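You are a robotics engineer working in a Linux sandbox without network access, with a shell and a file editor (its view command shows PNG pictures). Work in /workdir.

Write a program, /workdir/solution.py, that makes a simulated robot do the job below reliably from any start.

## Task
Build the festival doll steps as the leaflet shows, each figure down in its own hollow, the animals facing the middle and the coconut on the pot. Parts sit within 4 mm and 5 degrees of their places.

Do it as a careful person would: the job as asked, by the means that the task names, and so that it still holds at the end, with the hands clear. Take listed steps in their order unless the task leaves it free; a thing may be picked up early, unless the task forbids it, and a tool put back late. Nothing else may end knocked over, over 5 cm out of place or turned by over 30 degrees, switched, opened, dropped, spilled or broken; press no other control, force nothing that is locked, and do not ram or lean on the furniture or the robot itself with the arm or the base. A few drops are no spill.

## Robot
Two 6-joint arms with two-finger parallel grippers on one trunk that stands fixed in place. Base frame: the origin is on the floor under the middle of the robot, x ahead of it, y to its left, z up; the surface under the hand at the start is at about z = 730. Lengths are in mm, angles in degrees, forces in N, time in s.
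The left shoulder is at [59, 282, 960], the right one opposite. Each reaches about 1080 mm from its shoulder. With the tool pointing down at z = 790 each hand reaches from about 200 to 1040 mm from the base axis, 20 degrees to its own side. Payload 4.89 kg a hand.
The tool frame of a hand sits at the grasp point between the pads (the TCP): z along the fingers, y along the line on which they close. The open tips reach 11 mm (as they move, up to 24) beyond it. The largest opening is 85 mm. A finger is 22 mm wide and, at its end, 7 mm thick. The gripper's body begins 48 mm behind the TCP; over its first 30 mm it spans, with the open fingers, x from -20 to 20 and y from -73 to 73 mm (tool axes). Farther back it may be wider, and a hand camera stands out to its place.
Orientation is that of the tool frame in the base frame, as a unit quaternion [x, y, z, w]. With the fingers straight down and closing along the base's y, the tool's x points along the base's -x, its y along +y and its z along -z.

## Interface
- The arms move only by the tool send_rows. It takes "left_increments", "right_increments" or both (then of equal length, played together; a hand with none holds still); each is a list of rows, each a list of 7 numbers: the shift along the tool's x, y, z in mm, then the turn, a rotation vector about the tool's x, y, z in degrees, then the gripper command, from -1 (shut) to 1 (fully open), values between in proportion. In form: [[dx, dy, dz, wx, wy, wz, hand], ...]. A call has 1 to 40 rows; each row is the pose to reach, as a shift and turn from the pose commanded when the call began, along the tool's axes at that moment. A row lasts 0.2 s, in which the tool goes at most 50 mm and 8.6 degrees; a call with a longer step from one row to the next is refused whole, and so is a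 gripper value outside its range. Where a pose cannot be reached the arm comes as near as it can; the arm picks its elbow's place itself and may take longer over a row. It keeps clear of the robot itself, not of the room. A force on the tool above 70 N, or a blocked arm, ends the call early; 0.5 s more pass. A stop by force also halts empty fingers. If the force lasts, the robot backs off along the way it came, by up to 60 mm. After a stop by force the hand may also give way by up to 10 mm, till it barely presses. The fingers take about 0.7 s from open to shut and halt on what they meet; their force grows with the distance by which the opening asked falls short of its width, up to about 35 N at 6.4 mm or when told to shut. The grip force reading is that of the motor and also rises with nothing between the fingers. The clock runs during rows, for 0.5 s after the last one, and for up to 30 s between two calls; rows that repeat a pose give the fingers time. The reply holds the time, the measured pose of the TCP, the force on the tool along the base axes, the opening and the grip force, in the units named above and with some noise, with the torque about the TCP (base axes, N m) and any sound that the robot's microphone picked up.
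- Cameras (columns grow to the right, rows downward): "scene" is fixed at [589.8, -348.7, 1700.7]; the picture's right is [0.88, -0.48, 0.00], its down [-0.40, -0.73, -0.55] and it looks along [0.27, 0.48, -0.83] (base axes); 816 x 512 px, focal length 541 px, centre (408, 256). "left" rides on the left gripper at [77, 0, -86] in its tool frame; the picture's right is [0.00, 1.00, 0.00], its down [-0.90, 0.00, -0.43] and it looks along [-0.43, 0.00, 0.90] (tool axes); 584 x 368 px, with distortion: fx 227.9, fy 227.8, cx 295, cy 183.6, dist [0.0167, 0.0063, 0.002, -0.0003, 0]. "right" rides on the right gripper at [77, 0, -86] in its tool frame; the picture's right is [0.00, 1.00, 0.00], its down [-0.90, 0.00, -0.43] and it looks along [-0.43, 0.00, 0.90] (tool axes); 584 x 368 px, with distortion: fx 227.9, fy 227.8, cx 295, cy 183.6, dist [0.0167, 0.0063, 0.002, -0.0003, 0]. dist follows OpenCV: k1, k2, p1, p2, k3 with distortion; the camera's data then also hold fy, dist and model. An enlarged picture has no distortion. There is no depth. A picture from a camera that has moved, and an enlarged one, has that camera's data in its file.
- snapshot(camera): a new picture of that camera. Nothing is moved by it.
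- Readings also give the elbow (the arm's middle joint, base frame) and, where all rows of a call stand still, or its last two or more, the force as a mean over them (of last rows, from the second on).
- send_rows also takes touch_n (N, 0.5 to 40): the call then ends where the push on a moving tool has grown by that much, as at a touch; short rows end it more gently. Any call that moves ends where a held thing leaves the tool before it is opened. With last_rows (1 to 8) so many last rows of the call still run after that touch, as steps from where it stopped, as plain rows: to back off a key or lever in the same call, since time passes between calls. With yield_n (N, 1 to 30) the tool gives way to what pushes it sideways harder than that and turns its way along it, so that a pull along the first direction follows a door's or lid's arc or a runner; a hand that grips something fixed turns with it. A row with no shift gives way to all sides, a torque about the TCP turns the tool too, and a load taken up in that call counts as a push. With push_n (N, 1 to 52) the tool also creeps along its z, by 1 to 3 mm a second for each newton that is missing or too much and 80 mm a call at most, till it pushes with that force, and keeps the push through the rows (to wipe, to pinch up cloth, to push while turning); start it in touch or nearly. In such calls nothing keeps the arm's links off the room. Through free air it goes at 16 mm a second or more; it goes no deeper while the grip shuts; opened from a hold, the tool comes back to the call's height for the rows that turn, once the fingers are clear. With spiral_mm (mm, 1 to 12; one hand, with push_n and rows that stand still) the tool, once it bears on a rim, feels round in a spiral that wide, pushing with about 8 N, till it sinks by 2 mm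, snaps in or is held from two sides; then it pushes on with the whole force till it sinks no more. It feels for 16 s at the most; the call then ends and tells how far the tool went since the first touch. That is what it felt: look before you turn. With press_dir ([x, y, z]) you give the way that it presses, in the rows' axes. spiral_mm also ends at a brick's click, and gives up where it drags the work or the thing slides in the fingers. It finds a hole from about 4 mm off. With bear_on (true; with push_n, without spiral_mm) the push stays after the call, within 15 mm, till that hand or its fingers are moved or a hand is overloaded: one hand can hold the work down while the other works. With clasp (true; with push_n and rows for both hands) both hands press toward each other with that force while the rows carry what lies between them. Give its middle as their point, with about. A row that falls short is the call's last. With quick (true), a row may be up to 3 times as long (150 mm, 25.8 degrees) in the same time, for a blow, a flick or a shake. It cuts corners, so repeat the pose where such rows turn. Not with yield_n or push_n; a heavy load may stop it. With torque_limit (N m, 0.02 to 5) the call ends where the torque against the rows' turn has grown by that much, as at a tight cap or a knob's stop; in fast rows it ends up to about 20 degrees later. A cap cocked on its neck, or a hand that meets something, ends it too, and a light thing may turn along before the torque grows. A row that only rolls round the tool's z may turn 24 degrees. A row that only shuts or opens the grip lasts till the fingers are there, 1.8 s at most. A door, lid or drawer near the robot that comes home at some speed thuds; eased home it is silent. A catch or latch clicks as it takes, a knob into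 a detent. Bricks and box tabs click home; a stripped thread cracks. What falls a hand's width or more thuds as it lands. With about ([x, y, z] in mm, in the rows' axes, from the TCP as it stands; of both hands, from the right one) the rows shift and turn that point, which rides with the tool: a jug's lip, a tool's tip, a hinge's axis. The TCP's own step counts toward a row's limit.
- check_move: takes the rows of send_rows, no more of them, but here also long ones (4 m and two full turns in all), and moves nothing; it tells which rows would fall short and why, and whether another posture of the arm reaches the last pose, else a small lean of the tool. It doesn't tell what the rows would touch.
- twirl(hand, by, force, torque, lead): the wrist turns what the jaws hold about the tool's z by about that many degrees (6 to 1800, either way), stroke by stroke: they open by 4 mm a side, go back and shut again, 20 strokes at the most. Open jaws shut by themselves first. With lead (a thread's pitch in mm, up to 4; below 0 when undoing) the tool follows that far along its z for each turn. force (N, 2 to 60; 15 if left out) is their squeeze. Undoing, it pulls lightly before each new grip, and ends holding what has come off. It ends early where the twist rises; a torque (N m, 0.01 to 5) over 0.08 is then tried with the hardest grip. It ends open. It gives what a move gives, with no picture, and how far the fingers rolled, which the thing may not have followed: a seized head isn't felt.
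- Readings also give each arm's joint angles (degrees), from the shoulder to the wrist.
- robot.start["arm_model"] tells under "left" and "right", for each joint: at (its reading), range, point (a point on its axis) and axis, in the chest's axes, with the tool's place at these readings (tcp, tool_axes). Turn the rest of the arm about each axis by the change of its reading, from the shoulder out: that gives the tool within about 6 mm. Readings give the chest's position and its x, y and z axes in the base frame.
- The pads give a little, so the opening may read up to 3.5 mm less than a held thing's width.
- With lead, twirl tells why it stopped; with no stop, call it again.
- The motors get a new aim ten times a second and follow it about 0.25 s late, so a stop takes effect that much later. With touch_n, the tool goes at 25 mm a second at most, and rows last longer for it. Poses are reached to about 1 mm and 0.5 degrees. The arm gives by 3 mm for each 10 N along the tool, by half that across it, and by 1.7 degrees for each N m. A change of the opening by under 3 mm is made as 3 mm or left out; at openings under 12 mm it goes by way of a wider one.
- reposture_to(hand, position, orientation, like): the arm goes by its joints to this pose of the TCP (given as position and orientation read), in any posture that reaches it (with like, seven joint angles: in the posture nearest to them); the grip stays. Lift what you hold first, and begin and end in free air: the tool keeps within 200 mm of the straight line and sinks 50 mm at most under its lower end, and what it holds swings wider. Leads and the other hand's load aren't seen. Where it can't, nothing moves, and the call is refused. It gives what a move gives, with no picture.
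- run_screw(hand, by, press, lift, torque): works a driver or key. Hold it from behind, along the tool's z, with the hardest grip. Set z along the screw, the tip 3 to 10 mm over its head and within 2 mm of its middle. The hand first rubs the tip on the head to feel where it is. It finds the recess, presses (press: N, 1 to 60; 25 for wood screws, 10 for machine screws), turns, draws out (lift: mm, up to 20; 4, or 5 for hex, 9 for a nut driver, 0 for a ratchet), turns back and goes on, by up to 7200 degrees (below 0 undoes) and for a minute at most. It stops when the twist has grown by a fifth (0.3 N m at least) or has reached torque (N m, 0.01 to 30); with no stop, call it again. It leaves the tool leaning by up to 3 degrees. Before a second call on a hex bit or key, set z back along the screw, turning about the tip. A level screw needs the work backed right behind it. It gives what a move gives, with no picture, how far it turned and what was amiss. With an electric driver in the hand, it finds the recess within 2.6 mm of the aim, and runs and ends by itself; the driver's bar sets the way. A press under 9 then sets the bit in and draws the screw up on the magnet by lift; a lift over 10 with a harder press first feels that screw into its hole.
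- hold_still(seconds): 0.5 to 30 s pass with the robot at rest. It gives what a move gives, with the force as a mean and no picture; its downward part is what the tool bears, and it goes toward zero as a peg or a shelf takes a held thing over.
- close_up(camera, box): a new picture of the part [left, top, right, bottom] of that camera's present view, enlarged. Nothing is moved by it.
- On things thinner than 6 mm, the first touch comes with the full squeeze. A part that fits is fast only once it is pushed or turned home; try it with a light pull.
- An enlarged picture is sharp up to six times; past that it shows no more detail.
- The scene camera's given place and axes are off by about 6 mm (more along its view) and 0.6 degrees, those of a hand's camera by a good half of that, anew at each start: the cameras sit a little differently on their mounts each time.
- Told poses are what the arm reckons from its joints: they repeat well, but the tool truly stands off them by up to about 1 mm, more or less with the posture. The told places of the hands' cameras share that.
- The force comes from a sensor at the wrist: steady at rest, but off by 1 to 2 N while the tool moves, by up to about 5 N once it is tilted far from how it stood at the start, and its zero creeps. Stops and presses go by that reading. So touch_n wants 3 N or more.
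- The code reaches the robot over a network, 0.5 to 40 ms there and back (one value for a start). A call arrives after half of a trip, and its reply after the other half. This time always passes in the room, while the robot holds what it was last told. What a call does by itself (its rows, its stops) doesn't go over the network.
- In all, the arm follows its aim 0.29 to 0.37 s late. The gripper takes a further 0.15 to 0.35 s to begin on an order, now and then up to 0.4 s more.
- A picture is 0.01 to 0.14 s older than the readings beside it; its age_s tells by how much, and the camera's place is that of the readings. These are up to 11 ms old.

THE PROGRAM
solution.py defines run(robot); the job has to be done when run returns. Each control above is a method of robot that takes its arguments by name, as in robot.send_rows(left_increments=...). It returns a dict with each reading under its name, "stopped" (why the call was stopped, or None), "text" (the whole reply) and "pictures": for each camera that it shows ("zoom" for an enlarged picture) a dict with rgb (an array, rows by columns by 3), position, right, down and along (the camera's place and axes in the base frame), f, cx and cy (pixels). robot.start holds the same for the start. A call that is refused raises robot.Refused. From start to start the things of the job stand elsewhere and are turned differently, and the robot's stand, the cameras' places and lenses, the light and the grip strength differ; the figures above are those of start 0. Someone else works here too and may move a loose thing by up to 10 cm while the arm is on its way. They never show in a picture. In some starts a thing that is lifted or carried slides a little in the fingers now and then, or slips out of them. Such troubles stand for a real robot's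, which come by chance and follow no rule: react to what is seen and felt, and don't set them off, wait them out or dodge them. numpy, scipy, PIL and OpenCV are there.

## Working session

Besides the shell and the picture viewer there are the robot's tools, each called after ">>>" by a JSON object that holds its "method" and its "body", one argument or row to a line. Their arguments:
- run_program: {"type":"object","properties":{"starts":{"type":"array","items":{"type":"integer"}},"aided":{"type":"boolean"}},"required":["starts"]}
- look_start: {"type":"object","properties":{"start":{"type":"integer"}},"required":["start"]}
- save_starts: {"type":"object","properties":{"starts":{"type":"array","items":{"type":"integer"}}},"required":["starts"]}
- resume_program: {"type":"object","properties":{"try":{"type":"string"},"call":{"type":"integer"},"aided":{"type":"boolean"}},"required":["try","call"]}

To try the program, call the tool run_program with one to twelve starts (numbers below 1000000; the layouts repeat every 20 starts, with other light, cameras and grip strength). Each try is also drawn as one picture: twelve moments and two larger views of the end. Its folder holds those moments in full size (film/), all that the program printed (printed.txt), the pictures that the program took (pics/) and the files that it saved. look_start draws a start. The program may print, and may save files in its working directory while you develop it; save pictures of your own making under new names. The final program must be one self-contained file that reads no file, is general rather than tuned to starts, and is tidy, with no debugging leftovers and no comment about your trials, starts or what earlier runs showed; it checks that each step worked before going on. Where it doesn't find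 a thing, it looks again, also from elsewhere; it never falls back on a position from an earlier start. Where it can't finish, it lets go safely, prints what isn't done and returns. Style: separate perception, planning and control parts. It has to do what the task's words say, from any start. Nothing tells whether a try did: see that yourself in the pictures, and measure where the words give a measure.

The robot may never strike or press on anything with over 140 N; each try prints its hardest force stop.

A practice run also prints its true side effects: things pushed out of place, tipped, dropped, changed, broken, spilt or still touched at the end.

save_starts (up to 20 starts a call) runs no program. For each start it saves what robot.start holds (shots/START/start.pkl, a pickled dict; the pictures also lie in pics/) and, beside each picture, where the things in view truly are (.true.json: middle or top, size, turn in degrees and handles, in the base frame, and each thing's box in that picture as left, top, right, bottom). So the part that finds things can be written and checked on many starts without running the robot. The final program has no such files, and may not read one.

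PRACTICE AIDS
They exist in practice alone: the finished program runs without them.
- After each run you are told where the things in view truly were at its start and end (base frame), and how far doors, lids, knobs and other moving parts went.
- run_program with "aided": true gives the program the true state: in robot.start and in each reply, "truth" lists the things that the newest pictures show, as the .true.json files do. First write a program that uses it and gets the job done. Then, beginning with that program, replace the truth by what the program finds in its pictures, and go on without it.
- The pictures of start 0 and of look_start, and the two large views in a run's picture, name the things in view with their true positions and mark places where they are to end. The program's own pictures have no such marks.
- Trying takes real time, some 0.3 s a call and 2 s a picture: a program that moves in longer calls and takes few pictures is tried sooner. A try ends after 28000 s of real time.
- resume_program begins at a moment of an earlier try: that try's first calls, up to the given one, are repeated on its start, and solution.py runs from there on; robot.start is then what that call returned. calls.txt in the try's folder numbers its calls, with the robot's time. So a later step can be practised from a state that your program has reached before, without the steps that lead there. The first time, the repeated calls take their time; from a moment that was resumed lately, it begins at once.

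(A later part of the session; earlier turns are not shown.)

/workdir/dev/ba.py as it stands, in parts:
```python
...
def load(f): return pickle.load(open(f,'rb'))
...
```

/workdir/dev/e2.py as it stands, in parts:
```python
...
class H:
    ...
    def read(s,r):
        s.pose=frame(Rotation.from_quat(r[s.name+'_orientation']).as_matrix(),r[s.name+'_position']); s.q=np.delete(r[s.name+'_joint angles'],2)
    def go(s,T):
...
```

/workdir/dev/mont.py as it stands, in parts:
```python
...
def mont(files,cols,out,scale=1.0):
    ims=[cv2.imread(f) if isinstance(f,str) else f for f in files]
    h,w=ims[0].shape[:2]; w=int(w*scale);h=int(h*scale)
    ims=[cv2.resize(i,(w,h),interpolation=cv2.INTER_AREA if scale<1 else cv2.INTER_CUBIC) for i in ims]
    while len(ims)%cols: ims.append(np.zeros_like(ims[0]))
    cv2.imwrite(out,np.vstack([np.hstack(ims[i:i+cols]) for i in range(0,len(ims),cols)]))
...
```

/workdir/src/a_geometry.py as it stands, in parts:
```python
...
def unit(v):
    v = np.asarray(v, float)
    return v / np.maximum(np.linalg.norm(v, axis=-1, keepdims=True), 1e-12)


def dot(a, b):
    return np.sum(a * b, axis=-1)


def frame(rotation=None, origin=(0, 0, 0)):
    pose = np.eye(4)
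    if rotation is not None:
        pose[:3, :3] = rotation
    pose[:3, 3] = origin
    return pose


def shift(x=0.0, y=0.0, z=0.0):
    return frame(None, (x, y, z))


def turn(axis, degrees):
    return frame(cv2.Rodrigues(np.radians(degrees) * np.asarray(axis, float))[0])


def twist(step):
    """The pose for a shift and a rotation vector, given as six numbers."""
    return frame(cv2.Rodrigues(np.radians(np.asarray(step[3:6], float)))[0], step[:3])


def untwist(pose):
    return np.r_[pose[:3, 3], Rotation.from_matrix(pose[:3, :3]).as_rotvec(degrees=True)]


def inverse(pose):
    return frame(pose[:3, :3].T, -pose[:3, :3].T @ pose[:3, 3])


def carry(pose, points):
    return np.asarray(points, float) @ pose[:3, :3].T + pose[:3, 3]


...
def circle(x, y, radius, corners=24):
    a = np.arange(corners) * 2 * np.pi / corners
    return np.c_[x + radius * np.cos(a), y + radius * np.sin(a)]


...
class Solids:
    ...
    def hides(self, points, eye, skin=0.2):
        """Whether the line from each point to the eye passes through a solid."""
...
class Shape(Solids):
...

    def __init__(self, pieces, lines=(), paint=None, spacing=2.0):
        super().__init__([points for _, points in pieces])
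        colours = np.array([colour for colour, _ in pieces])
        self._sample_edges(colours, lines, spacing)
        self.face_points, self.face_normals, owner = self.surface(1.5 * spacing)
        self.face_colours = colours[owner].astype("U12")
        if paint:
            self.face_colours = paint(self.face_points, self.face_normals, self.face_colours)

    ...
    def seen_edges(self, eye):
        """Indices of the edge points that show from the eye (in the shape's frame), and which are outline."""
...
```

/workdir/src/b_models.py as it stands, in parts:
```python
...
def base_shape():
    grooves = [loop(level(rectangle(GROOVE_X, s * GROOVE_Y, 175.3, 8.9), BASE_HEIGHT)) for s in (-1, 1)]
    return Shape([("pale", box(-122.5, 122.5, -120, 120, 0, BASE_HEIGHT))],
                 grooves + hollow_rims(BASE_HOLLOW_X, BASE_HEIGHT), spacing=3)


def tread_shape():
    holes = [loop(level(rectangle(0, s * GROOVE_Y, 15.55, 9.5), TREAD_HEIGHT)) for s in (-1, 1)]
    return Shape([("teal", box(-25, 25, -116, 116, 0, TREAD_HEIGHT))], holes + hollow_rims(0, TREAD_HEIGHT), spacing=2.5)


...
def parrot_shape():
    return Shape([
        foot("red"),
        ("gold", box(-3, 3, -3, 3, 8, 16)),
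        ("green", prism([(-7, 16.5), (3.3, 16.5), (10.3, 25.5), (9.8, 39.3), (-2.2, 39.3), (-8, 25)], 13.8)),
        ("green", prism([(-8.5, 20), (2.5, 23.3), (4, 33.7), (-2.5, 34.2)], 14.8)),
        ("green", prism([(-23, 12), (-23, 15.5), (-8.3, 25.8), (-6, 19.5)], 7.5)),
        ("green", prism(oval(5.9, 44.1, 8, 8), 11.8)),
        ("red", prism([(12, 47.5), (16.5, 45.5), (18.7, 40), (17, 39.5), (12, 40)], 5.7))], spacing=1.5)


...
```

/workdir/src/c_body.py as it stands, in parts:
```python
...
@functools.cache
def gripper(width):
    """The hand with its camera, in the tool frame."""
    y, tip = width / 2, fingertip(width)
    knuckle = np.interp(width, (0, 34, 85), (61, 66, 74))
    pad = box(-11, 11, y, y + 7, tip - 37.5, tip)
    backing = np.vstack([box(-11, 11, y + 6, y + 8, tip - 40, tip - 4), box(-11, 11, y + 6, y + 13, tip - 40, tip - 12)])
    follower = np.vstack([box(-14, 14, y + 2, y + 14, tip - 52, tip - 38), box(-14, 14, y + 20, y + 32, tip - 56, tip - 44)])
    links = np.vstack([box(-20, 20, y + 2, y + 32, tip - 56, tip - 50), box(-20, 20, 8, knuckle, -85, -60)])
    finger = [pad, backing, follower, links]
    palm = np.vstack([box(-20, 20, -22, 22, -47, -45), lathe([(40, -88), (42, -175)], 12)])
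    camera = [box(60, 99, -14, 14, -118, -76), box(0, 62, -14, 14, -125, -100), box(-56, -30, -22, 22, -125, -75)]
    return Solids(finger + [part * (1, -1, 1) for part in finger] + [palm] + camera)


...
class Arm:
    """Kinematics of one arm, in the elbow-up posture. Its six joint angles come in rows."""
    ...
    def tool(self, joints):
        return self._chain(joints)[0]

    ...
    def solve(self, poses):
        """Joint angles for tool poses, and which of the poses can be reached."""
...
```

```bash
cd /workdir; sed -i 's/^        print(name,np.round(b).*$//; s/^        print(s.name,untwist.*$/        return True/' dev/e2.py; echo "    print('real',T0,time.time())" >> dev/e2.py; cat src/a_geometry.py src/b_models.py src/c_body.py dev/e2.py > solution.py
cat > dev/dm.py <<'E'
import pickle,sys,cv2
sys.path.insert(0,'dev'); from mont import mont
ims=[]
for a in sys.argv[3:]:
    r,ks=a.split(':'); import glob; D=pickle.load(open(glob.glob(f'runs/*{r}/data.pkl')[-1],'rb'))
    ims+=[D[k]['rgb'][...,::-1].copy() for k in ks.split(',')]
mont(ims,int(sys.argv[1]),'view/a.png',float(sys.argv[2]))
E
python3 dev/dm.py 3 .9 start3:wideL,wideR,figs,tray,trayB,leaf,cl1,cr0,sceneB
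```

```text
(no output)
```

View /workdir/view/a.png

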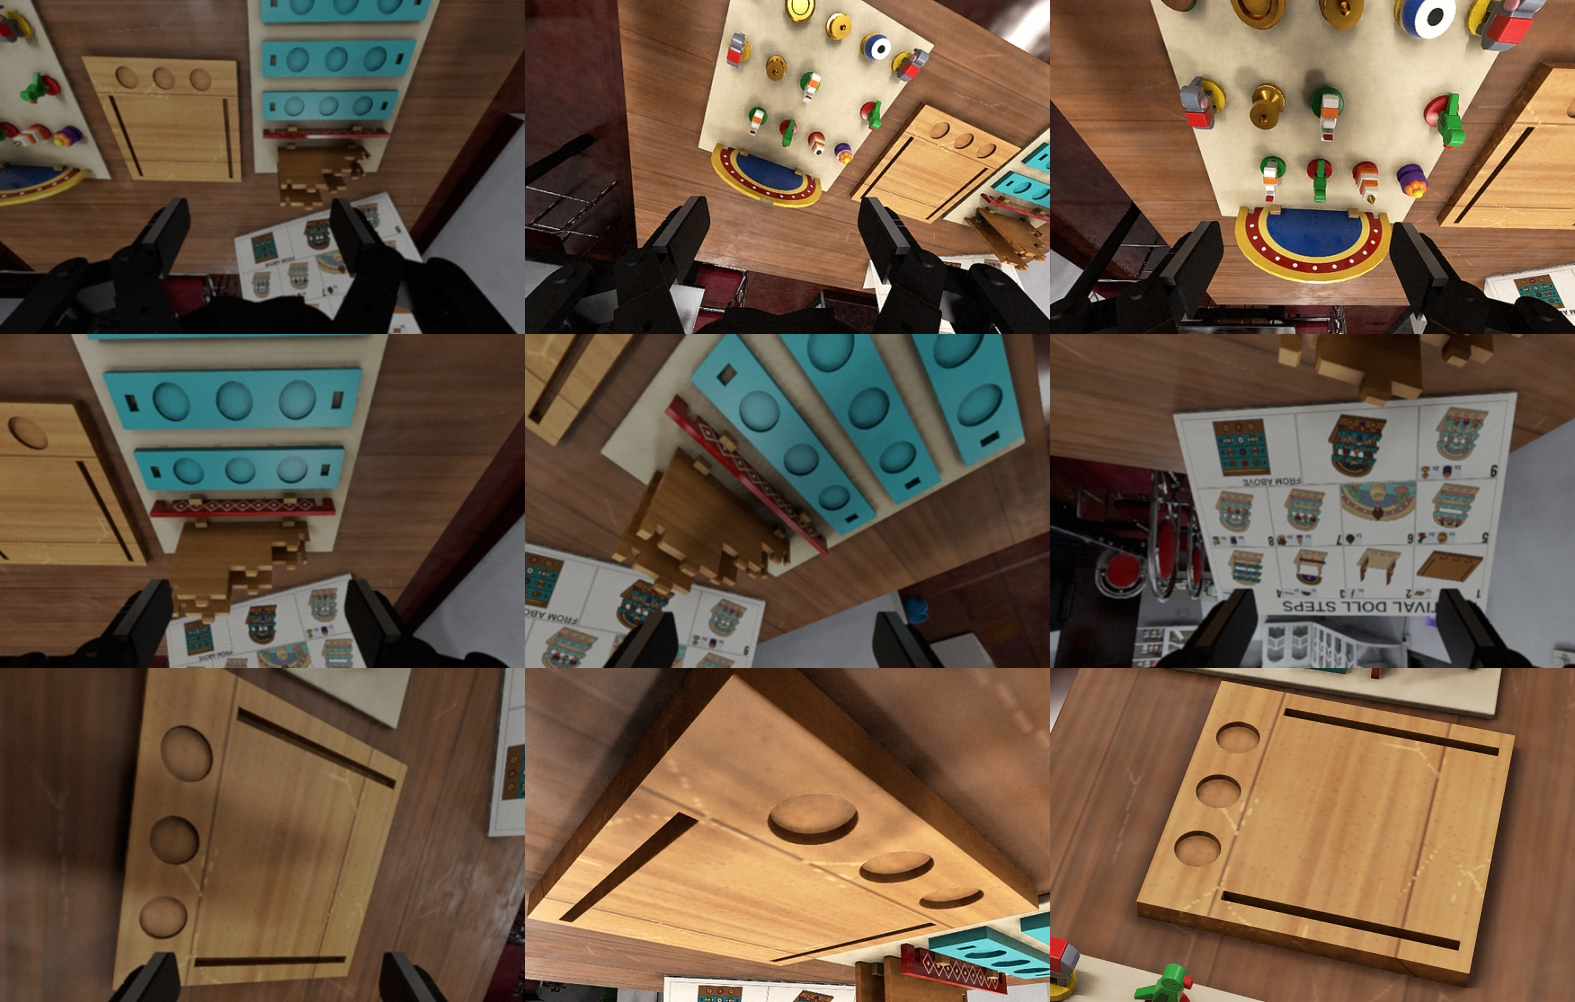

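>>> {"method": "run_program", "body": {
  "starts": [0,1,5,8,10,15,18],
  "aided": true
}}

```text
start 0: the program ran to its end; ended at 67 s after 45 calls; force stops 0; side effects: none; picture: runs/010_start0/film.png
truly, at the start (base frame, mm): grooved stand base middle [839.0, 234.0, 739.0], turned -87.0 degrees; stepped side middle [911.0, 527.0, 805.0], turned -88.0 degrees; stepped side middle [950.0, 529.0, 805.0], turned -88.0 degrees; patterned apron middle [872.0, 526.0, 752.0], turned -88.0 degrees; painted arch middle [986.0, -69.0, 795.0], turned -82.0 degrees; stand tread middle [674.0, 517.0, 743.0], turned -88.0 degrees; stand tread middle [748.0, 521.0, 743.0], turned -88.0 degrees; stand tread middle [822.0, 524.0, 743.0], turned -88.0 degrees; toy parrot middle [894.0, -81.0, 764.0], turned 8.0 degrees; toy pot middle [731.0, -164.0, 756.0], turned -82.0 degrees; toy parrot middle [789.0, 26.0, 764.0], turned 8.0 degrees; toy elephant middle [822.0, -212.0, 761.0], turned -172.0 degrees; toy tower middle [888.0, -21.0, 767.0], turned -82.0 degrees; toy elephant middle [705.0, 14.0, 761.0], turned -172.0 degrees; toy cow middle [809.0, -93.0, 765.0], turned 8.0 degrees; toy drum middle [715.0, -45.0, 761.0], turned -82.0 degrees
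truly, at the end (base frame, mm): grooved stand base middle [839.0, 234.0, 739.0], turned -87.0 degrees; stepped side middle [911.0, 527.0, 805.0], turned -88.0 degrees; stepped side middle [950.0, 529.0, 805.0], turned -88.0 degrees; patterned apron middle [872.0, 526.0, 752.0], turned -88.0 degrees; painted arch middle [986.0, -69.0, 795.0], turned -82.0 degrees; stand tread middle [674.0, 517.0, 743.0], turned -88.0 degrees; stand tread middle [748.0, 521.0, 743.0], turned -88.0 degrees; stand tread middle [822.0, 524.0, 743.0], turned -88.0 degrees; toy parrot middle [894.0, -81.0, 764.0], turned 8.0 degrees; toy pot middle [731.0, -164.0, 756.0], turned -82.0 degrees; toy parrot middle [789.0, 26.0, 764.0], turned 8.0 degrees; toy elephant middle [822.0, -212.0, 761.0], turned -172.0 degrees; toy tower middle [888.0, -21.0, 767.0], turned -82.0 degrees; toy elephant middle [705.0, 14.0, 761.0], turned -172.0 degrees; toy cow middle [809.0, -93.0, 765.0], turned 8.0 degrees; toy drum middle [715.0, -45.0, 761.0], turned -82.0 degrees
real 1798443262.684123 1798443475.3339446

start 1: the program ran to its end; ended at 66 s after 45 calls; force stops 0; side effects: none; picture: runs/010_start1/film.png
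truly, at the start (base frame, mm): grooved stand base middle [852.0, 209.0, 739.0], turned -89.0 degrees; stepped side middle [904.0, 505.0, 805.0], turned -87.0 degrees; stepped side middle [943.0, 507.0, 805.0], turned -87.0 degrees; patterned apron middle [865.0, 503.0, 752.0], turned -87.0 degrees; painted arch middle [961.0, -83.0, 795.0], turned -87.0 degrees; stand tread middle [668.0, 493.0, 743.0], turned -87.0 degrees; stand tread middle [742.0, 497.0, 743.0], turned -87.0 degrees; stand tread middle [816.0, 500.0, 743.0], turned -87.0 degrees; toy parrot middle [869.0, -87.0, 764.0], turned 3.0 degrees; toy pot middle [699.0, -155.0, 756.0], turned -87.0 degrees; toy parrot middle [774.0, 29.0, 764.0], turned 3.0 degrees; toy elephant middle [785.0, -211.0, 761.0], turned -177.0 degrees; toy tower middle [869.0, -27.0, 767.0], turned -87.0 degrees; toy elephant middle [689.0, 25.0, 761.0], turned -177.0 degrees; toy cow middle [783.0, -91.0, 765.0], turned 3.0 degrees; toy drum middle [694.0, -35.0, 761.0], turned -87.0 degrees
truly, at the end (base frame, mm): grooved stand base middle [852.0, 209.0, 739.0], turned -89.0 degrees; stepped side middle [904.0, 505.0, 805.0], turned -87.0 degrees; stepped side middle [943.0, 507.0, 805.0], turned -87.0 degrees; patterned apron middle [865.0, 503.0, 752.0], turned -87.0 degrees; painted arch middle [961.0, -83.0, 795.0], turned -87.0 degrees; stand tread middle [668.0, 493.0, 743.0], turned -87.0 degrees; stand tread middle [742.0, 497.0, 743.0], turned -87.0 degrees; stand tread middle [816.0, 500.0, 743.0], turned -87.0 degrees; toy parrot middle [869.0, -87.0, 764.0], turned 3.0 degrees; toy pot middle [699.0, -155.0, 756.0], turned -87.0 degrees; toy parrot middle [774.0, 29.0, 764.0], turned 3.0 degrees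; toy elephant middle [785.0, -211.0, 761.0], turned -177.0 degrees; toy tower middle [869.0, -27.0, 767.0], turned -87.0 degrees; toy elephant middle [689.0, 25.0, 761.0], turned -177.0 degrees; toy cow middle [783.0, -91.0, 765.0], turned 3.0 degrees; toy drum middle [694.0, -35.0, 761.0], turned -87.0 degrees
real 1798443263.7751935 1798443475.832038

start 5: the program ran to its end; ended at 65 s after 45 calls; force stops 0; side effects: none; picture: runs/010_start5/film.png
truly, at the start (base frame, mm): grooved stand base middle [794.0, 228.0, 739.0], turned -88.0 degrees; stepped side middle [909.0, 540.0, 805.0], turned -94.0 degrees; stepped side middle [947.0, 537.0, 805.0], turned -94.0 degrees; patterned apron middle [870.0, 543.0, 752.0], turned -94.0 degrees; painted arch middle [950.0, -71.0, 795.0], turned -87.0 degrees; stand tread middle [672.0, 557.0, 743.0], turned -94.0 degrees; stand tread middle [746.0, 552.0, 743.0], turned -94.0 degrees; stand tread middle [820.0, 546.0, 743.0], turned -94.0 degrees; toy parrot middle [858.0, -76.0, 764.0], turned 3.0 degrees; toy pot middle [688.0, -144.0, 756.0], turned -87.0 degrees; toy parrot middle [762.0, 40.0, 764.0], turned 3.0 degrees; toy elephant middle [774.0, -200.0, 761.0], turned -177.0 degrees; toy tower middle [857.0, -16.0, 767.0], turned -87.0 degrees; toy elephant middle [677.0, 35.0, 761.0], turned -177.0 degrees; toy cow middle [772.0, -80.0, 765.0], turned 3.0 degrees; toy drum middle [682.0, -25.0, 761.0], turned -87.0 degrees
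truly, at the end (base frame, mm): grooved stand base middle [794.0, 228.0, 739.0], turned -88.0 degrees; stepped side middle [909.0, 540.0, 805.0], turned -94.0 degrees; stepped side middle [947.0, 537.0, 805.0], turned -94.0 degrees; patterned apron middle [870.0, 543.0, 752.0], turned -94.0 degrees; painted arch middle [950.0, -71.0, 795.0], turned -87.0 degrees; stand tread middle [672.0, 557.0, 743.0], turned -94.0 degrees; stand tread middle [746.0, 552.0, 743.0], turned -94.0 degrees; stand tread middle [820.0, 546.0, 743.0], turned -94.0 degrees; toy parrot middle [858.0, -76.0, 764.0], turned 3.0 degrees; toy pot middle [688.0, -144.0, 756.0], turned -87.0 degrees; toy parrot middle [762.0, 40.0, 764.0], turned 3.0 degrees; toy elephant middle [774.0, -200.0, 761.0], turned -177.0 degrees; toy tower middle [857.0, -16.0, 767.0], turned -87.0 degrees; toy elephant middle [677.0, 35.0, 761.0], turned -177.0 degrees; toy cow middle [772.0, -80.0, 765.0], turned 3.0 degrees; toy drum middle [682.0, -25.0, 761.0], turned -87.0 degrees
real 1798443324.4022777 1798443526.486798

start 8: the program ran to its end; ended at 66 s after 45 calls; force stops 0; side effects: none; picture: runs/010_start8/film.png
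truly, at the start (base frame, mm): grooved stand base middle [849.0, 217.0, 739.0], turned -93.0 degrees; stepped side middle [903.0, 509.0, 805.0], turned -87.0 degrees; stepped side middle [942.0, 511.0, 805.0], turned -87.0 degrees; patterned apron middle [864.0, 507.0, 752.0], turned -87.0 degrees; painted arch middle [959.0, -93.0, 795.0], turned -91.0 degrees; stand tread middle [666.0, 498.0, 743.0], turned -87.0 degrees; stand tread middle [740.0, 502.0, 743.0], turned -87.0 degrees; stand tread middle [814.0, 505.0, 743.0], turned -87.0 degrees; toy parrot middle [867.0, -91.0, 764.0], turned -1.0 degrees; toy pot middle [693.0, -149.0, 756.0], turned -91.0 degrees; toy parrot middle [778.0, 30.0, 764.0], turned -1.0 degrees; toy elephant middle [775.0, -210.0, 761.0], turned 179.0 degrees; toy tower middle [870.0, -31.0, 767.0], turned -91.0 degrees; toy elephant middle [694.0, 31.0, 761.0], turned 179.0 degrees; toy cow middle [781.0, -90.0, 765.0], turned -1.0 degrees; toy drum middle [695.0, -29.0, 761.0], turned -91.0 degrees
truly, at the end (base frame, mm): grooved stand base middle [849.0, 217.0, 739.0], turned -93.0 degrees; stepped side middle [903.0, 509.0, 805.0], turned -87.0 degrees; stepped side middle [942.0, 511.0, 805.0], turned -87.0 degrees; patterned apron middle [864.0, 507.0, 752.0], turned -87.0 degrees; painted arch middle [959.0, -93.0, 795.0], turned -91.0 degrees; stand tread middle [666.0, 498.0, 743.0], turned -87.0 degrees; stand tread middle [740.0, 502.0, 743.0], turned -87.0 degrees; stand tread middle [814.0, 505.0, 743.0], turned -87.0 degrees; toy parrot middle [867.0, -91.0, 764.0], turned -1.0 degrees; toy pot middle [693.0, -149.0, 756.0], turned -91.0 degrees; toy parrot middle [778.0, 30.0, 764.0], turned -1.0 degrees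; toy elephant middle [775.0, -210.0, 761.0], turned 179.0 degrees; toy tower middle [870.0, -31.0, 767.0], turned -91.0 degrees; toy elephant middle [694.0, 31.0, 761.0], turned 179.0 degrees; toy cow middle [781.0, -90.0, 765.0], turned -1.0 degrees; toy drum middle [695.0, -29.0, 761.0], turned -91.0 degrees
real 1798443263.9742422 1798443478.2831035

start 10: the program ran to its end; ended at 67 s after 45 calls; force stops 0; side effects: none; picture: runs/010_start10/film.png
truly, at the start (base frame, mm): grooved stand base middle [852.0, 220.0, 739.0], turned -95.0 degrees; stepped side middle [901.0, 504.0, 805.0], turned -92.0 degrees; stepped side middle [940.0, 502.0, 805.0], turned -92.0 degrees; patterned apron middle [862.0, 505.0, 752.0], turned -92.0 degrees; painted arch middle [969.0, -119.0, 795.0], turned -97.0 degrees; stand tread middle [664.0, 513.0, 743.0], turned -92.0 degrees; stand tread middle [738.0, 510.0, 743.0], turned -92.0 degrees; stand tread middle [812.0, 507.0, 743.0], turned -92.0 degrees; toy parrot middle [877.0, -107.0, 764.0], turned -7.0 degrees; toy pot middle [698.0, -145.0, 756.0], turned -97.0 degrees; toy parrot middle [803.0, 23.0, 764.0], turned -7.0 degrees; toy elephant middle [773.0, -215.0, 761.0], turned 173.0 degrees; toy tower middle [887.0, -48.0, 767.0], turned -97.0 degrees; toy elephant middle [719.0, 34.0, 761.0], turned 173.0 degrees; toy cow middle [792.0, -96.0, 765.0], turned -7.0 degrees; toy drum middle [713.0, -26.0, 761.0], turned -97.0 degrees
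truly, at the end (base frame, mm): grooved stand base middle [852.0, 220.0, 739.0], turned -95.0 degrees; stepped side middle [901.0, 504.0, 805.0], turned -92.0 degrees; stepped side middle [940.0, 502.0, 805.0], turned -92.0 degrees; patterned apron middle [862.0, 505.0, 752.0], turned -92.0 degrees; painted arch middle [969.0, -119.0, 795.0], turned -97.0 degrees; stand tread middle [664.0, 513.0, 743.0], turned -92.0 degrees; stand tread middle [738.0, 510.0, 743.0], turned -92.0 degrees; stand tread middle [812.0, 507.0, 743.0], turned -92.0 degrees; toy parrot middle [877.0, -107.0, 764.0], turned -7.0 degrees; toy pot middle [698.0, -145.0, 756.0], turned -97.0 degrees; toy parrot middle [803.0, 23.0, 764.0], turned -7.0 degrees; toy elephant middle [773.0, -215.0, 761.0], turned 173.0 degrees; toy tower middle [887.0, -48.0, 767.0], turned -97.0 degrees; toy elephant middle [719.0, 34.0, 761.0], turned 173.0 degrees; toy cow middle [792.0, -96.0, 765.0], turned -7.0 degrees; toy drum middle [713.0, -26.0, 761.0], turned -97.0 degrees
real 1798443321.7405696 1798443530.3345618

start 15: the program ran to its end; ended at 69 s after 45 calls; force stops 0; side effects: none; picture: runs/010_start15/film.png
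truly, at the start (base frame, mm): grooved stand base middle [840.0, 217.0, 739.0], turned -94.0 degrees; stepped side middle [908.0, 523.0, 805.0], turned -85.0 degrees; stepped side middle [947.0, 526.0, 805.0], turned -85.0 degrees; patterned apron middle [869.0, 519.0, 752.0], turned -85.0 degrees; painted arch middle [951.0, -107.0, 795.0], turned -94.0 degrees; stand tread middle [672.0, 502.0, 743.0], turned -85.0 degrees; stand tread middle [746.0, 508.0, 743.0], turned -85.0 degrees; stand tread middle [819.0, 515.0, 743.0], turned -85.0 degrees; toy parrot middle [859.0, -101.0, 764.0], turned -4.0 degrees; toy pot middle [683.0, -150.0, 756.0], turned -94.0 degrees; toy parrot middle [777.0, 24.0, 764.0], turned -4.0 degrees; toy elephant middle [762.0, -215.0, 761.0], turned 176.0 degrees; toy tower middle [865.0, -42.0, 767.0], turned -94.0 degrees; toy elephant middle [692.0, 29.0, 761.0], turned 176.0 degrees; toy cow middle [773.0, -96.0, 765.0], turned -4.0 degrees; toy drum middle [690.0, -31.0, 761.0], turned -94.0 degrees
truly, at the end (base frame, mm): grooved stand base middle [840.0, 217.0, 739.0], turned -94.0 degrees; stepped side middle [908.0, 523.0, 805.0], turned -85.0 degrees; stepped side middle [947.0, 526.0, 805.0], turned -85.0 degrees; patterned apron middle [869.0, 519.0, 752.0], turned -85.0 degrees; painted arch middle [951.0, -107.0, 795.0], turned -94.0 degrees; stand tread middle [672.0, 502.0, 743.0], turned -85.0 degrees; stand tread middle [746.0, 508.0, 743.0], turned -85.0 degrees; stand tread middle [819.0, 515.0, 743.0], turned -85.0 degrees; toy parrot middle [859.0, -101.0, 764.0], turned -4.0 degrees; toy pot middle [683.0, -150.0, 756.0], turned -94.0 degrees; toy parrot middle [777.0, 24.0, 764.0], turned -4.0 degrees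; toy tower middle [865.0, -42.0, 767.0], turned -94.0 degrees; toy elephant middle [692.0, 29.0, 761.0], turned 176.0 degrees; toy cow middle [773.0, -96.0, 765.0], turned -4.0 degrees; toy drum middle [690.0, -31.0, 761.0], turned -94.0 degrees; toy cow middle [860.0, -161.0, 765.0], turned -4.0 degrees
real 1798443266.215005 1798443486.2087686

start 18: the program ran to its end; ended at 69 s after 45 calls; force stops 0; side effects: none; picture: runs/010_start18/film.png
truly, at the start (base frame, mm): grooved stand base middle [832.0, 209.0, 739.0], turned -87.0 degrees; stepped side middle [929.0, 495.0, 805.0], turned -90.0 degrees; stepped side middle [968.0, 495.0, 805.0], turned -90.0 degrees; patterned apron middle [890.0, 496.0, 752.0], turned -90.0 degrees; painted arch middle [958.0, -109.0, 795.0], turned -93.0 degrees; stand tread middle [692.0, 497.0, 743.0], turned -90.0 degrees; stand tread middle [766.0, 496.0, 743.0], turned -90.0 degrees; stand tread middle [840.0, 496.0, 743.0], turned -90.0 degrees; toy parrot middle [866.0, -104.0, 764.0], turned -3.0 degrees; toy pot middle [690.0, -154.0, 756.0], turned -93.0 degrees; toy parrot middle [783.0, 21.0, 764.0], turned -3.0 degrees; toy elephant middle [770.0, -218.0, 761.0], turned 177.0 degrees; toy tower middle [872.0, -44.0, 767.0], turned -93.0 degrees; toy elephant middle [699.0, 26.0, 761.0], turned 177.0 degrees; toy cow middle [780.0, -99.0, 765.0], turned -3.0 degrees; toy drum middle [697.0, -34.0, 761.0], turned -93.0 degrees
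truly, at the end (base frame, mm): grooved stand base middle [832.0, 209.0, 739.0], turned -87.0 degrees; stepped side middle [929.0, 495.0, 805.0], turned -90.0 degrees; stepped side middle [968.0, 495.0, 805.0], turned -90.0 degrees; patterned apron middle [890.0, 496.0, 752.0], turned -90.0 degrees; painted arch middle [958.0, -109.0, 795.0], turned -93.0 degrees; stand tread middle [692.0, 497.0, 743.0], turned -90.0 degrees; stand tread middle [766.0, 496.0, 743.0], turned -90.0 degrees; stand tread middle [840.0, 496.0, 743.0], turned -90.0 degrees; toy parrot middle [866.0, -104.0, 764.0], turned -3.0 degrees; toy pot middle [690.0, -154.0, 756.0], turned -93.0 degrees; toy parrot middle [783.0, 21.0, 764.0], turned -3.0 degrees; toy elephant middle [770.0, -218.0, 761.0], turned 177.0 degrees; toy tower middle [872.0, -44.0, 767.0], turned -93.0 degrees; toy elephant middle [699.0, 26.0, 761.0], turned 177.0 degrees; toy cow middle [780.0, -99.0, 765.0], turned -3.0 degrees; toy drum middle [697.0, -34.0, 761.0], turned -93.0 degrees
real 1798443320.4781666 1798443536.5554652
```

```bash
cd /workdir; cat > src/d_vision.py <<'E'


# =============================================================================
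# Perception: laying the models onto pictures
# =============================================================================

class View:
    """A picture, the place of its camera and the parts of the robot that may stand in its way."""

    def __init__(self, camera, picture, correction, robot_parts):
        u, _, v = np.linalg.svd(np.array([picture["right"], picture["down"], picture["along"]]).T)
        self.camera = camera
        self.told = frame(u @ v, picture["position"])
        self.pose = self.told @ correction
        self.focal, self.centre = picture["f"], np.array([picture["cx"], picture["cy"]]) - 0.5
        self.rgb = np.asarray(picture["rgb"], np.float32)
        self.size = np.array(self.rgb.shape[1::-1])
        self.robot_parts = robot_parts
        white = np.percentile(self.rgb[::4, ::4].max(2), 90)
        self.tones = np.log(cv2.GaussianBlur(self.rgb, (0, 0), 0.8) + np.float32(0.3 * white))

    @property
    def eye(self):
        return self.pose[:3, 3]

    def project(self, points, pose=None):
        local = carry(inverse(self.pose if pose is None else pose), points)
        return self.centre + self.focal * local[..., :2] / np.maximum(local[..., 2:], 1.0)

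    def scale(self, points):
        """Pixels to the mm at these points."""
        return self.focal / np.maximum((points - self.eye) @ self.pose[:3, 2], 1.0)

    def shows(self, points, others=()):
        pixels = self.project(points)
        shown = ((pixels > 3) & (pixels < self.size - 4)).all(1)
        for parts, skin in ((self.robot_parts, -1.0), (others, 0.3)):
            for solids, pose in parts:
                local = inverse(pose)
                shown[shown] = ~solids.hides(carry(local, points[shown]), carry(local, self.eye), skin)
        return shown

    def read(self, image, pixels):
        return cv2.remap(image, pixels.astype(np.float32), None, cv2.INTER_LINEAR)

    def edge_offsets(self, pixels, normals, reach):
        """How far along each normal the likeliest edge lies, and how clear it is (0 to 1)."""
        steps = np.arange(-np.ceil(reach.max()) - 1.5, np.ceil(reach.max()) + 1.6, 0.5)
        line = pixels[:, None] + steps[:, None] * normals[:, None]
        sideways = 1.5 * normals[:, None, ::-1] * (1, -1)
        profile = sum(self.read(self.tones, line + k * sideways) for k in (-1, 0, 1)) / 3
        slope = np.linalg.norm(profile[:, 4:] - profile[:, :-4], axis=2)
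        before, peak, after = slope[:, :-2], slope[:, 1:-1], slope[:, 2:]
        where = steps[3:-3] + 0.25 * (before - after) / np.minimum(before - 2 * peak + after, -1e-6)
        crest = (peak >= before) & (peak > after) & (np.abs(where) < reach[:, None])
        clarity = np.where(crest, peak ** 2 / (peak ** 2 + 0.07 ** 2), 0)
        best = (clarity * np.sqrt(peak) * np.exp(-np.minimum((where / reach[:, None]) ** 2, 1))).argmax(1)[:, None]
        return np.take_along_axis(where, best, 1)[:, 0], np.take_along_axis(clarity, best, 1)[:, 0]


@dataclass
class Guess:
    """Shapes that move as one, and how far they may be off along and about the axes of a pivot."""
    parts: list
    pivot: np.ndarray
    spread: tuple
    step: np.ndarray = field(default_factory=lambda: np.zeros(6))

    @property
    def motion(self):
        return self.pivot @ twist(self.step) @ inverse(self.pivot)

    @property
    def pose(self):
        return self.motion @ self.parts[0][1]

    def placed(self):
        return [(shape, self.motion @ pose) for shape, pose in self.parts]


def edges_in_view(view, shape, pose, others, reach):
    """The shape's edge points that show, the edge pixels found near them, their normals, offsets and clarity."""
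    index, _ = shape.seen_edges(carry(inverse(pose), view.eye))
    points = carry(pose, shape.edge_points[index])
    shown = view.shows(points, others)
    points, tangents = points[shown], shape.edge_tangents[index[shown]] @ pose[:3, :3].T
    pixels = view.project(points)
    run = view.project(points + tangents) - pixels
    broadside = np.linalg.norm(run, axis=1) > 0.25 * view.scale(points)
    points, pixels, normals = points[broadside], pixels[broadside], unit(run[broadside, ::-1] * (1, -1))
    if not len(points):
        return None
    offsets, clarity = view.edge_offsets(pixels, normals, np.clip(reach * view.scale(points), 1.5, 30))
    return points, pixels + offsets[:, None] * normals, normals, offsets, clarity


def leverage(pivot, points, gradients):
    """How the misfits change as the points shift along and turn about the pivot's axes."""
    return np.c_[gradients @ pivot[:3, :3], np.radians(np.cross(points - pivot[:3, 3], gradients) @ pivot[:3, :3])]


def fit(guesses, views, others=(), reaches=(3.0, 1.5, 0.8), loose_cameras=None):
    """Moves the guesses (and loose cameras, given with their spreads) till the edges agree with the pictures."""
    loose_cameras = loose_cameras or {}
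    cameras = {name: np.zeros(6) for name in loose_cameras}
    steps = [guess.step for guess in guesses] + list(cameras.values())
    stiffness = np.concatenate([guess.spread for guess in guesses] + list(loose_cameras.values())) ** -2.0
    first_poses = [view.pose for view in views]
    for reach in reaches:
        placed = [(k, part) for k, guess in enumerate(guesses) for part in guess.placed()]
        matches = []
        for view, (k, part) in itertools.product(views, placed):
            found = edges_in_view(view, *part, [p for _, p in placed if p is not part] + list(others), reach)
            if found:
                matches.append((view, k, carry(inverse(guesses[k].motion), found[0]), found[1], found[2], found[4], part[0].tolerance))
        for _ in range(4):
            normal, pull = np.diag(stiffness), stiffness * np.concatenate(steps)
            for view, k, points, targets, normals, clarity, tolerance in matches:
                points = carry(guesses[k].motion, points)
                pixels, scale = view.project(points), view.scale(points)
                misfit = dot(pixels - targets, normals)
                gradients = scale[:, None] * np.c_[normals, -dot(normals, pixels - view.centre) / view.focal] @ view.pose[:3, :3].T
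                jacobian = np.zeros((len(points), len(stiffness)))
                jacobian[:, 6 * k:6 * k + 6] = leverage(guesses[k].pivot @ shift(*guesses[k].step[:3]), points, gradients)
                if view.camera in cameras:
                    j = 6 * (len(guesses) + list(cameras).index(view.camera))
                    jacobian[:, j:j + 6] = -leverage(view.pose, points, gradients)
                noise = np.hypot(0.2, tolerance * scale)
                outlier = np.maximum(1.5 * noise, 0.3 * (reach - 0.8) * scale)
                weight = clarity / (1 + (misfit / outlier) ** 2) / noise ** 2 * min(0.25, 40 / len(points))
                normal += jacobian.T @ (weight[:, None] * jacobian)
                pull += jacobian.T @ (weight * misfit)
            for step, change in zip(steps, np.linalg.solve(normal, pull).reshape(-1, 6)):
                step -= change
            for view, pose in zip(views, first_poses):
                if view.camera in cameras:
                    view.pose = pose @ twist(cameras[view.camera])
    return cameras


def edge_support(shape, pose, views, others=()):
    """The share of the shape's edges in view that the pictures bear out, and the length in view."""
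    found, count = 0.0, 0
    for view in views:
        edges = edges_in_view(view, shape, pose, others, 3 * shape.tolerance)
        if edges:
            slack = np.hypot(0.8, 2 * shape.tolerance * view.scale(edges[0]))
            found += np.sum(edges[4] * np.exp(-0.5 * (edges[3] / slack) ** 2))
            count += len(edges[0])
    return found / max(count, 1), count * shape.spacing
E
python3 - <<'E'
s=open('/workdir/src/a_geometry.py').read()
s=s.replace('''paint=None, spacing=2.0):
        super().__init__([points for _, points in pieces])
''','''paint=None, spacing=1.5, tolerance=0.25):
        super().__init__([points for _, points in pieces])
        self.spacing, self.tolerance = spacing, tolerance
''')
open('/workdir/src/a_geometry.py','w').write(s)
s=open('/workdir/src/b_models.py').read()
s=s.replace(", spacing=1.5)",")").replace("spacing=2.5)","spacing=2.5, tolerance=0.1)").replace("BASE_HEIGHT), spacing=3)","BASE_HEIGHT), spacing=3, tolerance=0.1)")
open('/workdir/src/b_models.py','w').write(s)
E
cat > dev/dl.py <<'E'
import glob,pickle,time,sys,os
for f in sorted(glob.glob('src/*.py')):
    if f[4]<=os.environ.get('UPTO','z'): exec(compile(open(f).read(),f,'exec'))
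sys.path.insert(0,'dev'); from mont import mont
np.set_printoptions(suppress=True,linewidth=200,precision=2)
STARTS=[0,1,3,5,8,10,15,18]
def data(s): return pickle.load(open(sorted(glob.glob(f'runs/0[01][09]_start{s}/data.pkl'))[-1],'rb'))
def camof(k): return 'scene' if k.startswith('scene') else 'right' if k in('wideR','figs','figs0','figs1','figsB') or k.startswith('cr') else 'left'
def mkview(D,k,C=None):
    p=D[k]; c=camof(k); parts=[]
    for h,q in zip(('left','right'),p['q']):
        A=Arm(h); parts.append((gripper(85),A.tool(q)[0]))
        if h!=c: parts.append((A.solids(q),np.eye(4)))
    return View(c,p,(C or {}).get(c,np.eye(4)),parts)
def draw(v,items,z=1,others=()):
    im=cv2.resize(np.clip(v.rgb[...,::-1]*(230/np.percentile(v.rgb.max(2),97)),0,255).astype('u1'),None,fx=z,fy=z,interpolation=cv2.INTER_CUBIC)
    for k,(s,T) in enumerate(items):
        i,_=s.seen_edges(carry(inverse(T),v.eye)); P=carry(T,s.edge_points[i]); P=P[v.shows(P,[x for j,x in enumerate(items) if j!=k]+list(others))]
        for u in (v.project(P)+.5)*z: im[int(u[1]),int(u[0])]=(255,0,255); im[int(u[1]),int(u[0])-1]=(255,255,255)
    return im
E
cat > dev/t9.py <<'E'
exec(open('dev/dl.py').read())
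B=base_shape(); out={}
for s in STARTS:
    D=data(s); t=[x for x in D['truth'] if 'base' in x['name']][0]; T=shift(*t['centre'][:2],730)@turn(Z,t['yaw']+90); C={}
    for c in('left','right','scene'):
        V=[mkview(D,k) for k in D if k[:2]=='c'+c[0] or (c=='scene' and k=='sceneB')]
        g=Guess([(B,T)],T,(5,5,1,.1,.1,2) if c!='scene' else (.3,.3,.3,.01,.01,.1)); t0=time.time()
        m=fit([g],V,reaches=(8,6,4,2,1,.8,.8) if c!='scene' else (20,20,12,8,4,2,1,.8),loose_cameras={c:(4,4,6,.5,.5,.5) if c!='scene' else (8,8,12,.8,.8,.8)}); C[c]=twist(m[c]); t0=time.time()-t0
        per=[]
        for v in V:
            h=Guess([(B,g.pose)],g.pose,(2,2,2,1,1,1)); fit([h],[v],reaches=(1,.8)); per.append(h.step)
        print(s,c,m[c],untwist(inverse(T)@g.pose),np.round(edge_support(B,g.pose,V)[0],2),np.std(per,0),round(t0,1))
        if c=='left': T=g.pose
    out[s]=(C,T)
pickle.dump(out,open('dev/cal.pkl','wb'))
E
python3 dev/t9.py
```

```text
0 left [0. 0. 0. 0. 0. 0.] [ 0. -0.  0.  0.  0. -0.] 0.0 [0. 0. 0. 0. 0. 0.] 0.2
0 right [0. 0. 0. 0. 0. 0.] [ 0.  0.  0.  0.  0. -0.] 0.0 [0. 0. 0. 0. 0. 0.] 0.2
0 scene [ 3.04 -3.19 20.67 -0.23  0.01  0.67] [-0.01 -0.01  0.01  0.   -0.    0.  ] 0.87 [0. 0. 0. 0. 0. 0.] 0.2
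1 left [0. 0. 0. 0. 0. 0.] [0. 0. 0. 0. 0. 0.] 0.0 [0. 0. 0. 0. 0. 0.] 0.2
1 right [0. 0. 0. 0. 0. 0.] [0. 0. 0. 0. 0. 0.] 0.0 [0. 0. 0. 0. 0. 0.] 0.2
1 scene [-8.85 -0.04 -7.08 -0.1  -0.3   0.08] [ 0.01 -0.   -0.    0.    0.    0.02] 0.9 [0. 0. 0. 0. 0. 0.] 0.2
3 left [0. 0. 0. 0. 0. 0.] [ 0. -0.  0.  0.  0.  0.] 0.0 [0. 0. 0. 0. 0. 0.] 0.2
3 right [0. 0. 0. 0. 0. 0.] [ 0. -0.  0.  0.  0.  0.] 0.0 [0. 0. 0. 0. 0. 0.] 0.2
3 scene [ 3.95  4.65 -2.94  0.21 -0.7  -0.21] [-0.01  0.    0.   -0.   -0.   -0.02] 0.93 [0. 0. 0. 0. 0. 0.] 0.2
5 left [0. 0. 0. 0. 0. 0.] [ 0. -0.  0.  0.  0.  0.] 0.0 [0. 0. 0. 0. 0. 0.] 0.1
5 right [0. 0. 0. 0. 0. 0.] [ 0. -0.  0.  0.  0.  0.] 0.0 [0. 0. 0. 0. 0. 0.] 0.2
5 scene [-0.98  6.99 -3.37  0.3  -0.06 -0.6 ] [ 0.   -0.01  0.    0.    0.   -0.01] 0.89 [0. 0. 0. 0. 0. 0.] 0.2
8 left [0. 0. 0. 0. 0. 0.] [ 0. -0.  0.  0.  0.  0.] 0.0 [0. 0. 0. 0. 0. 0.] 0.2
8 right [0. 0. 0. 0. 0. 0.] [0. 0. 0. 0. 0. 0.] 0.0 [0. 0. 0. 0. 0. 0.] 0.2
8 scene [-4.52 -2.44 -4.49 -0.06 -0.07 -0.29] [-0.01 -0.   -0.    0.   -0.    0.  ] 0.86 [0. 0. 0. 0. 0. 0.] 0.2
10 left [0. 0. 0. 0. 0. 0.] [-0.  0.  0.  0.  0.  0.] 0.0 [0. 0. 0. 0. 0. 0.] 0.2
10 right [0. 0. 0. 0. 0. 0.] [-0.  0.  0.  0.  0.  0.] 0.0 [0. 0. 0. 0. 0. 0.] 0.2
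10 scene [-2.75 -5.79  2.73 -0.   -0.52  0.06] [-0.01  0.   -0.   -0.   -0.    0.  ] 0.87 [0. 0. 0. 0. 0. 0.] 0.2
15 left [0. 0. 0. 0. 0. 0.] [-0. -0.  0.  0.  0.  0.] 0.0 [0. 0. 0. 0. 0. 0.] 0.2
15 right [0. 0. 0. 0. 0. 0.] [ 0.  0.  0.  0.  0. -0.] 0.0 [0. 0. 0. 0. 0. 0.] 0.2
15 scene [30.73 29.59 -8.74  1.48 -1.67  1.61] [-0.02  0.05  0.03 -0.   -0.   -0.07] 0.47 [0. 0. 0. 0. 0. 0.] 0.2
18 left [0. 0. 0. 0. 0. 0.] [-0. -0.  0.  0.  0. -0.] 0.0 [0. 0. 0. 0. 0. 0.] 0.2
18 right [0. 0. 0. 0. 0. 0.] [-0.  0.  0.  0.  0. -0.] 0.0 [0. 0. 0. 0. 0. 0.] 0.2
18 scene [  1.03   7.61 -14.43   0.17   0.25   0.36] [ 0.    0.01 -0.   -0.    0.    0.01] 0.84 [0. 0. 0. 0. 0. 0.] 0.2
```

```bash
cd /workdir; python3 - <<'E'
s=open('/workdir/src/c_body.py').read()
s=s.replace('''def gripper(width):
    """The hand with its camera, in the tool frame."""''','''def gripper(width, with_camera=True):
    """The hand at this opening, in the tool frame."""''')
s=s.replace("+ [palm] + camera)","+ [palm] + (camera if with_camera else []))")
open('/workdir/src/c_body.py','w').write(s)
E
sed -i 's/gripper(85),A/gripper(85,h!=c),A/' dev/dl.py; python3 dev/t9.py | grep -v scene
```

```text
0 left [ 0.58 -3.8   3.5  -0.11 -0.21  0.16] [-0.45 -0.93  0.79  0.01 -0.19 -0.02] 0.84 [0.17 0.11 0.12 0.04 0.05 0.02] 0.6
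0 right [ 2.1   1.41  6.9  -0.42  0.13 -0.31] [ 1.4   1.58  0.92  0.03 -0.1   0.13] 0.87 [0.13 0.08 0.19 0.05 0.05 0.02] 0.7
1 left [ 1.09  3.12  2.87 -0.01 -0.32 -0.02] [-0.5  -0.38  1.07 -0.11 -0.03  0.34] 0.87 [0.21 0.15 0.17 0.02 0.04 0.05] 0.7
1 right [ 3.05 -1.28  3.04 -0.07  0.02 -0.11] [ 1.55  0.68  0.07  0.16 -0.04 -0.06] 0.87 [0.06 0.13 0.13 0.06 0.04 0.02] 0.7
3 left [ 2.18  2.1  -6.13  0.19  0.09  0.03] [ 0.01 -0.44  0.93  0.   -0.22 -0.55] 0.8 [0.13 0.13 0.2  0.05 0.06 0.03] 0.6
3 right [ 1.92  3.36  1.91 -0.23  0.19 -0.36] [-1.17  0.13 -0.49 -0.06  0.15  0.18] 0.92 [0.07 0.09 0.12 0.06 0.02 0.03] 0.7
5 left [-0.67  3.02  0.99  0.08 -0.4   0.62] [-0.17 -0.28  0.72 -0.06 -0.18 -0.59] 0.87 [0.18 0.09 0.17 0.04 0.04 0.02] 0.6
5 right [-2.07  1.    5.79 -0.02  0.27 -0.24] [0.44 0.83 0.3  0.01 0.04 0.16] 0.79 [0.1  0.14 0.1  0.08 0.06 0.02] 0.6
8 left [-2.    0.19 -2.06 -0.46  0.06  0.04] [ 0.07 -1.43  0.2  -0.09 -0.14 -0.06] 0.84 [0.27 0.07 0.25 0.03 0.05 0.04] 0.5
8 right [ 2.4  -0.4   2.6   0.33 -0.04  0.32] [-0.03  1.6   0.06  0.01  0.07  0.07] 0.9 [0.11 0.08 0.1  0.03 0.04 0.03] 0.7
10 left [  0.68   1.55 -15.49  -0.14   0.03   0.19] [ 0.68  0.19  0.31  0.09 -0.03 -0.16] 0.85 [0.1  0.08 0.23 0.07 0.06 0.01] 0.7
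10 right [ 0.81 -2.12 -2.07 -0.3   0.04 -0.05] [-0.65  0.4   0.11  0.04  0.03  0.06] 0.89 [0.11 0.06 0.14 0.05 0.04 0.02] 0.7
15 left [-4.35 -2.2  -0.8  -0.31  0.05  0.15] [ 0.3  -0.57  0.96 -0.11 -0.07  0.63] 0.85 [0.1  0.1  0.22 0.02 0.07 0.04] 0.7
15 right [ 1.97  0.23  1.56 -0.02 -0.13  0.01] [-2.07  1.02  0.33  0.15 -0.09 -0.05] 0.88 [0.09 0.05 0.17 0.03 0.04 0.03] 0.7
18 left [-2.98  0.69  1.24 -0.24 -0.19 -0.43] [ 0.81  0.66  0.7  -0.05 -0.2   0.27] 0.86 [0.12 0.03 0.14 0.01 0.06 0.02] 0.6
18 right [-0.61 -0.39  4.   -0.12 -0.18  0.2 ] [-1.02 -0.92  0.24  0.05  0.02 -0.02] 0.79 [0.19 0.1  0.22 0.09 0.09 0.03] 0.6
```

```bash
cd /workdir; cat > dev/t10.py <<'E'
exec(open('dev/dl.py').read())
CAL=pickle.load(open('dev/cal.pkl','rb'))
def rect(v,F,x0,x1,y0,y1,k):
    xs,ys=np.meshgrid(np.arange(x1,x0,-1/k),np.arange(y1,y0,-1/k),indexing='ij'); P=carry(F,np.stack([xs,ys,0*xs],-1))
    im=v.read(v.rgb,v.project(P)); im=np.clip(im[...,::-1]*(230/np.percentile(v.rgb.max(2),97)),0,255).astype('u1').copy()
    for x in range(-400,401,50):
        for y in range(-400,401,50): cv2.circle(im,(int((y1-y)*k),int((x1-x)*k)),1,(255,0,255),-1)
    cv2.circle(im,(int(y1*k),int(x1*k)),5,(255,0,255),1)
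    return im
ims=[]
for s in (0,8,18):
    D=data(s); C=CAL[s][0]; t=sorted([x for x in D['truth'] if 'tread' in x['name']],key=lambda x:x['centre'][0])[2]; F=shift(*t['centre'][:2],738)@turn(Z,t['yaw']+90)
    ims.append(rect(mkview(D,'scene' if s==0 else 'wideL',C),F,-220,400,-260,260,1))
for s in (0,8,18):
    D=data(s); C=CAL[s][0]; t=[x for x in D['truth'] if 'arch' in x['name']][0]; F=shift(*t['centre'][:2],738)@turn(Z,t['yaw']+90)
    ims.append(rect(mkview(D,'sceneR' if s==0 else 'wideR',C),F,-400,220,-260,260,1))
mont(ims,3,'view/a.png')
E
python3 dev/t10.py
```

```text
(no output)
```

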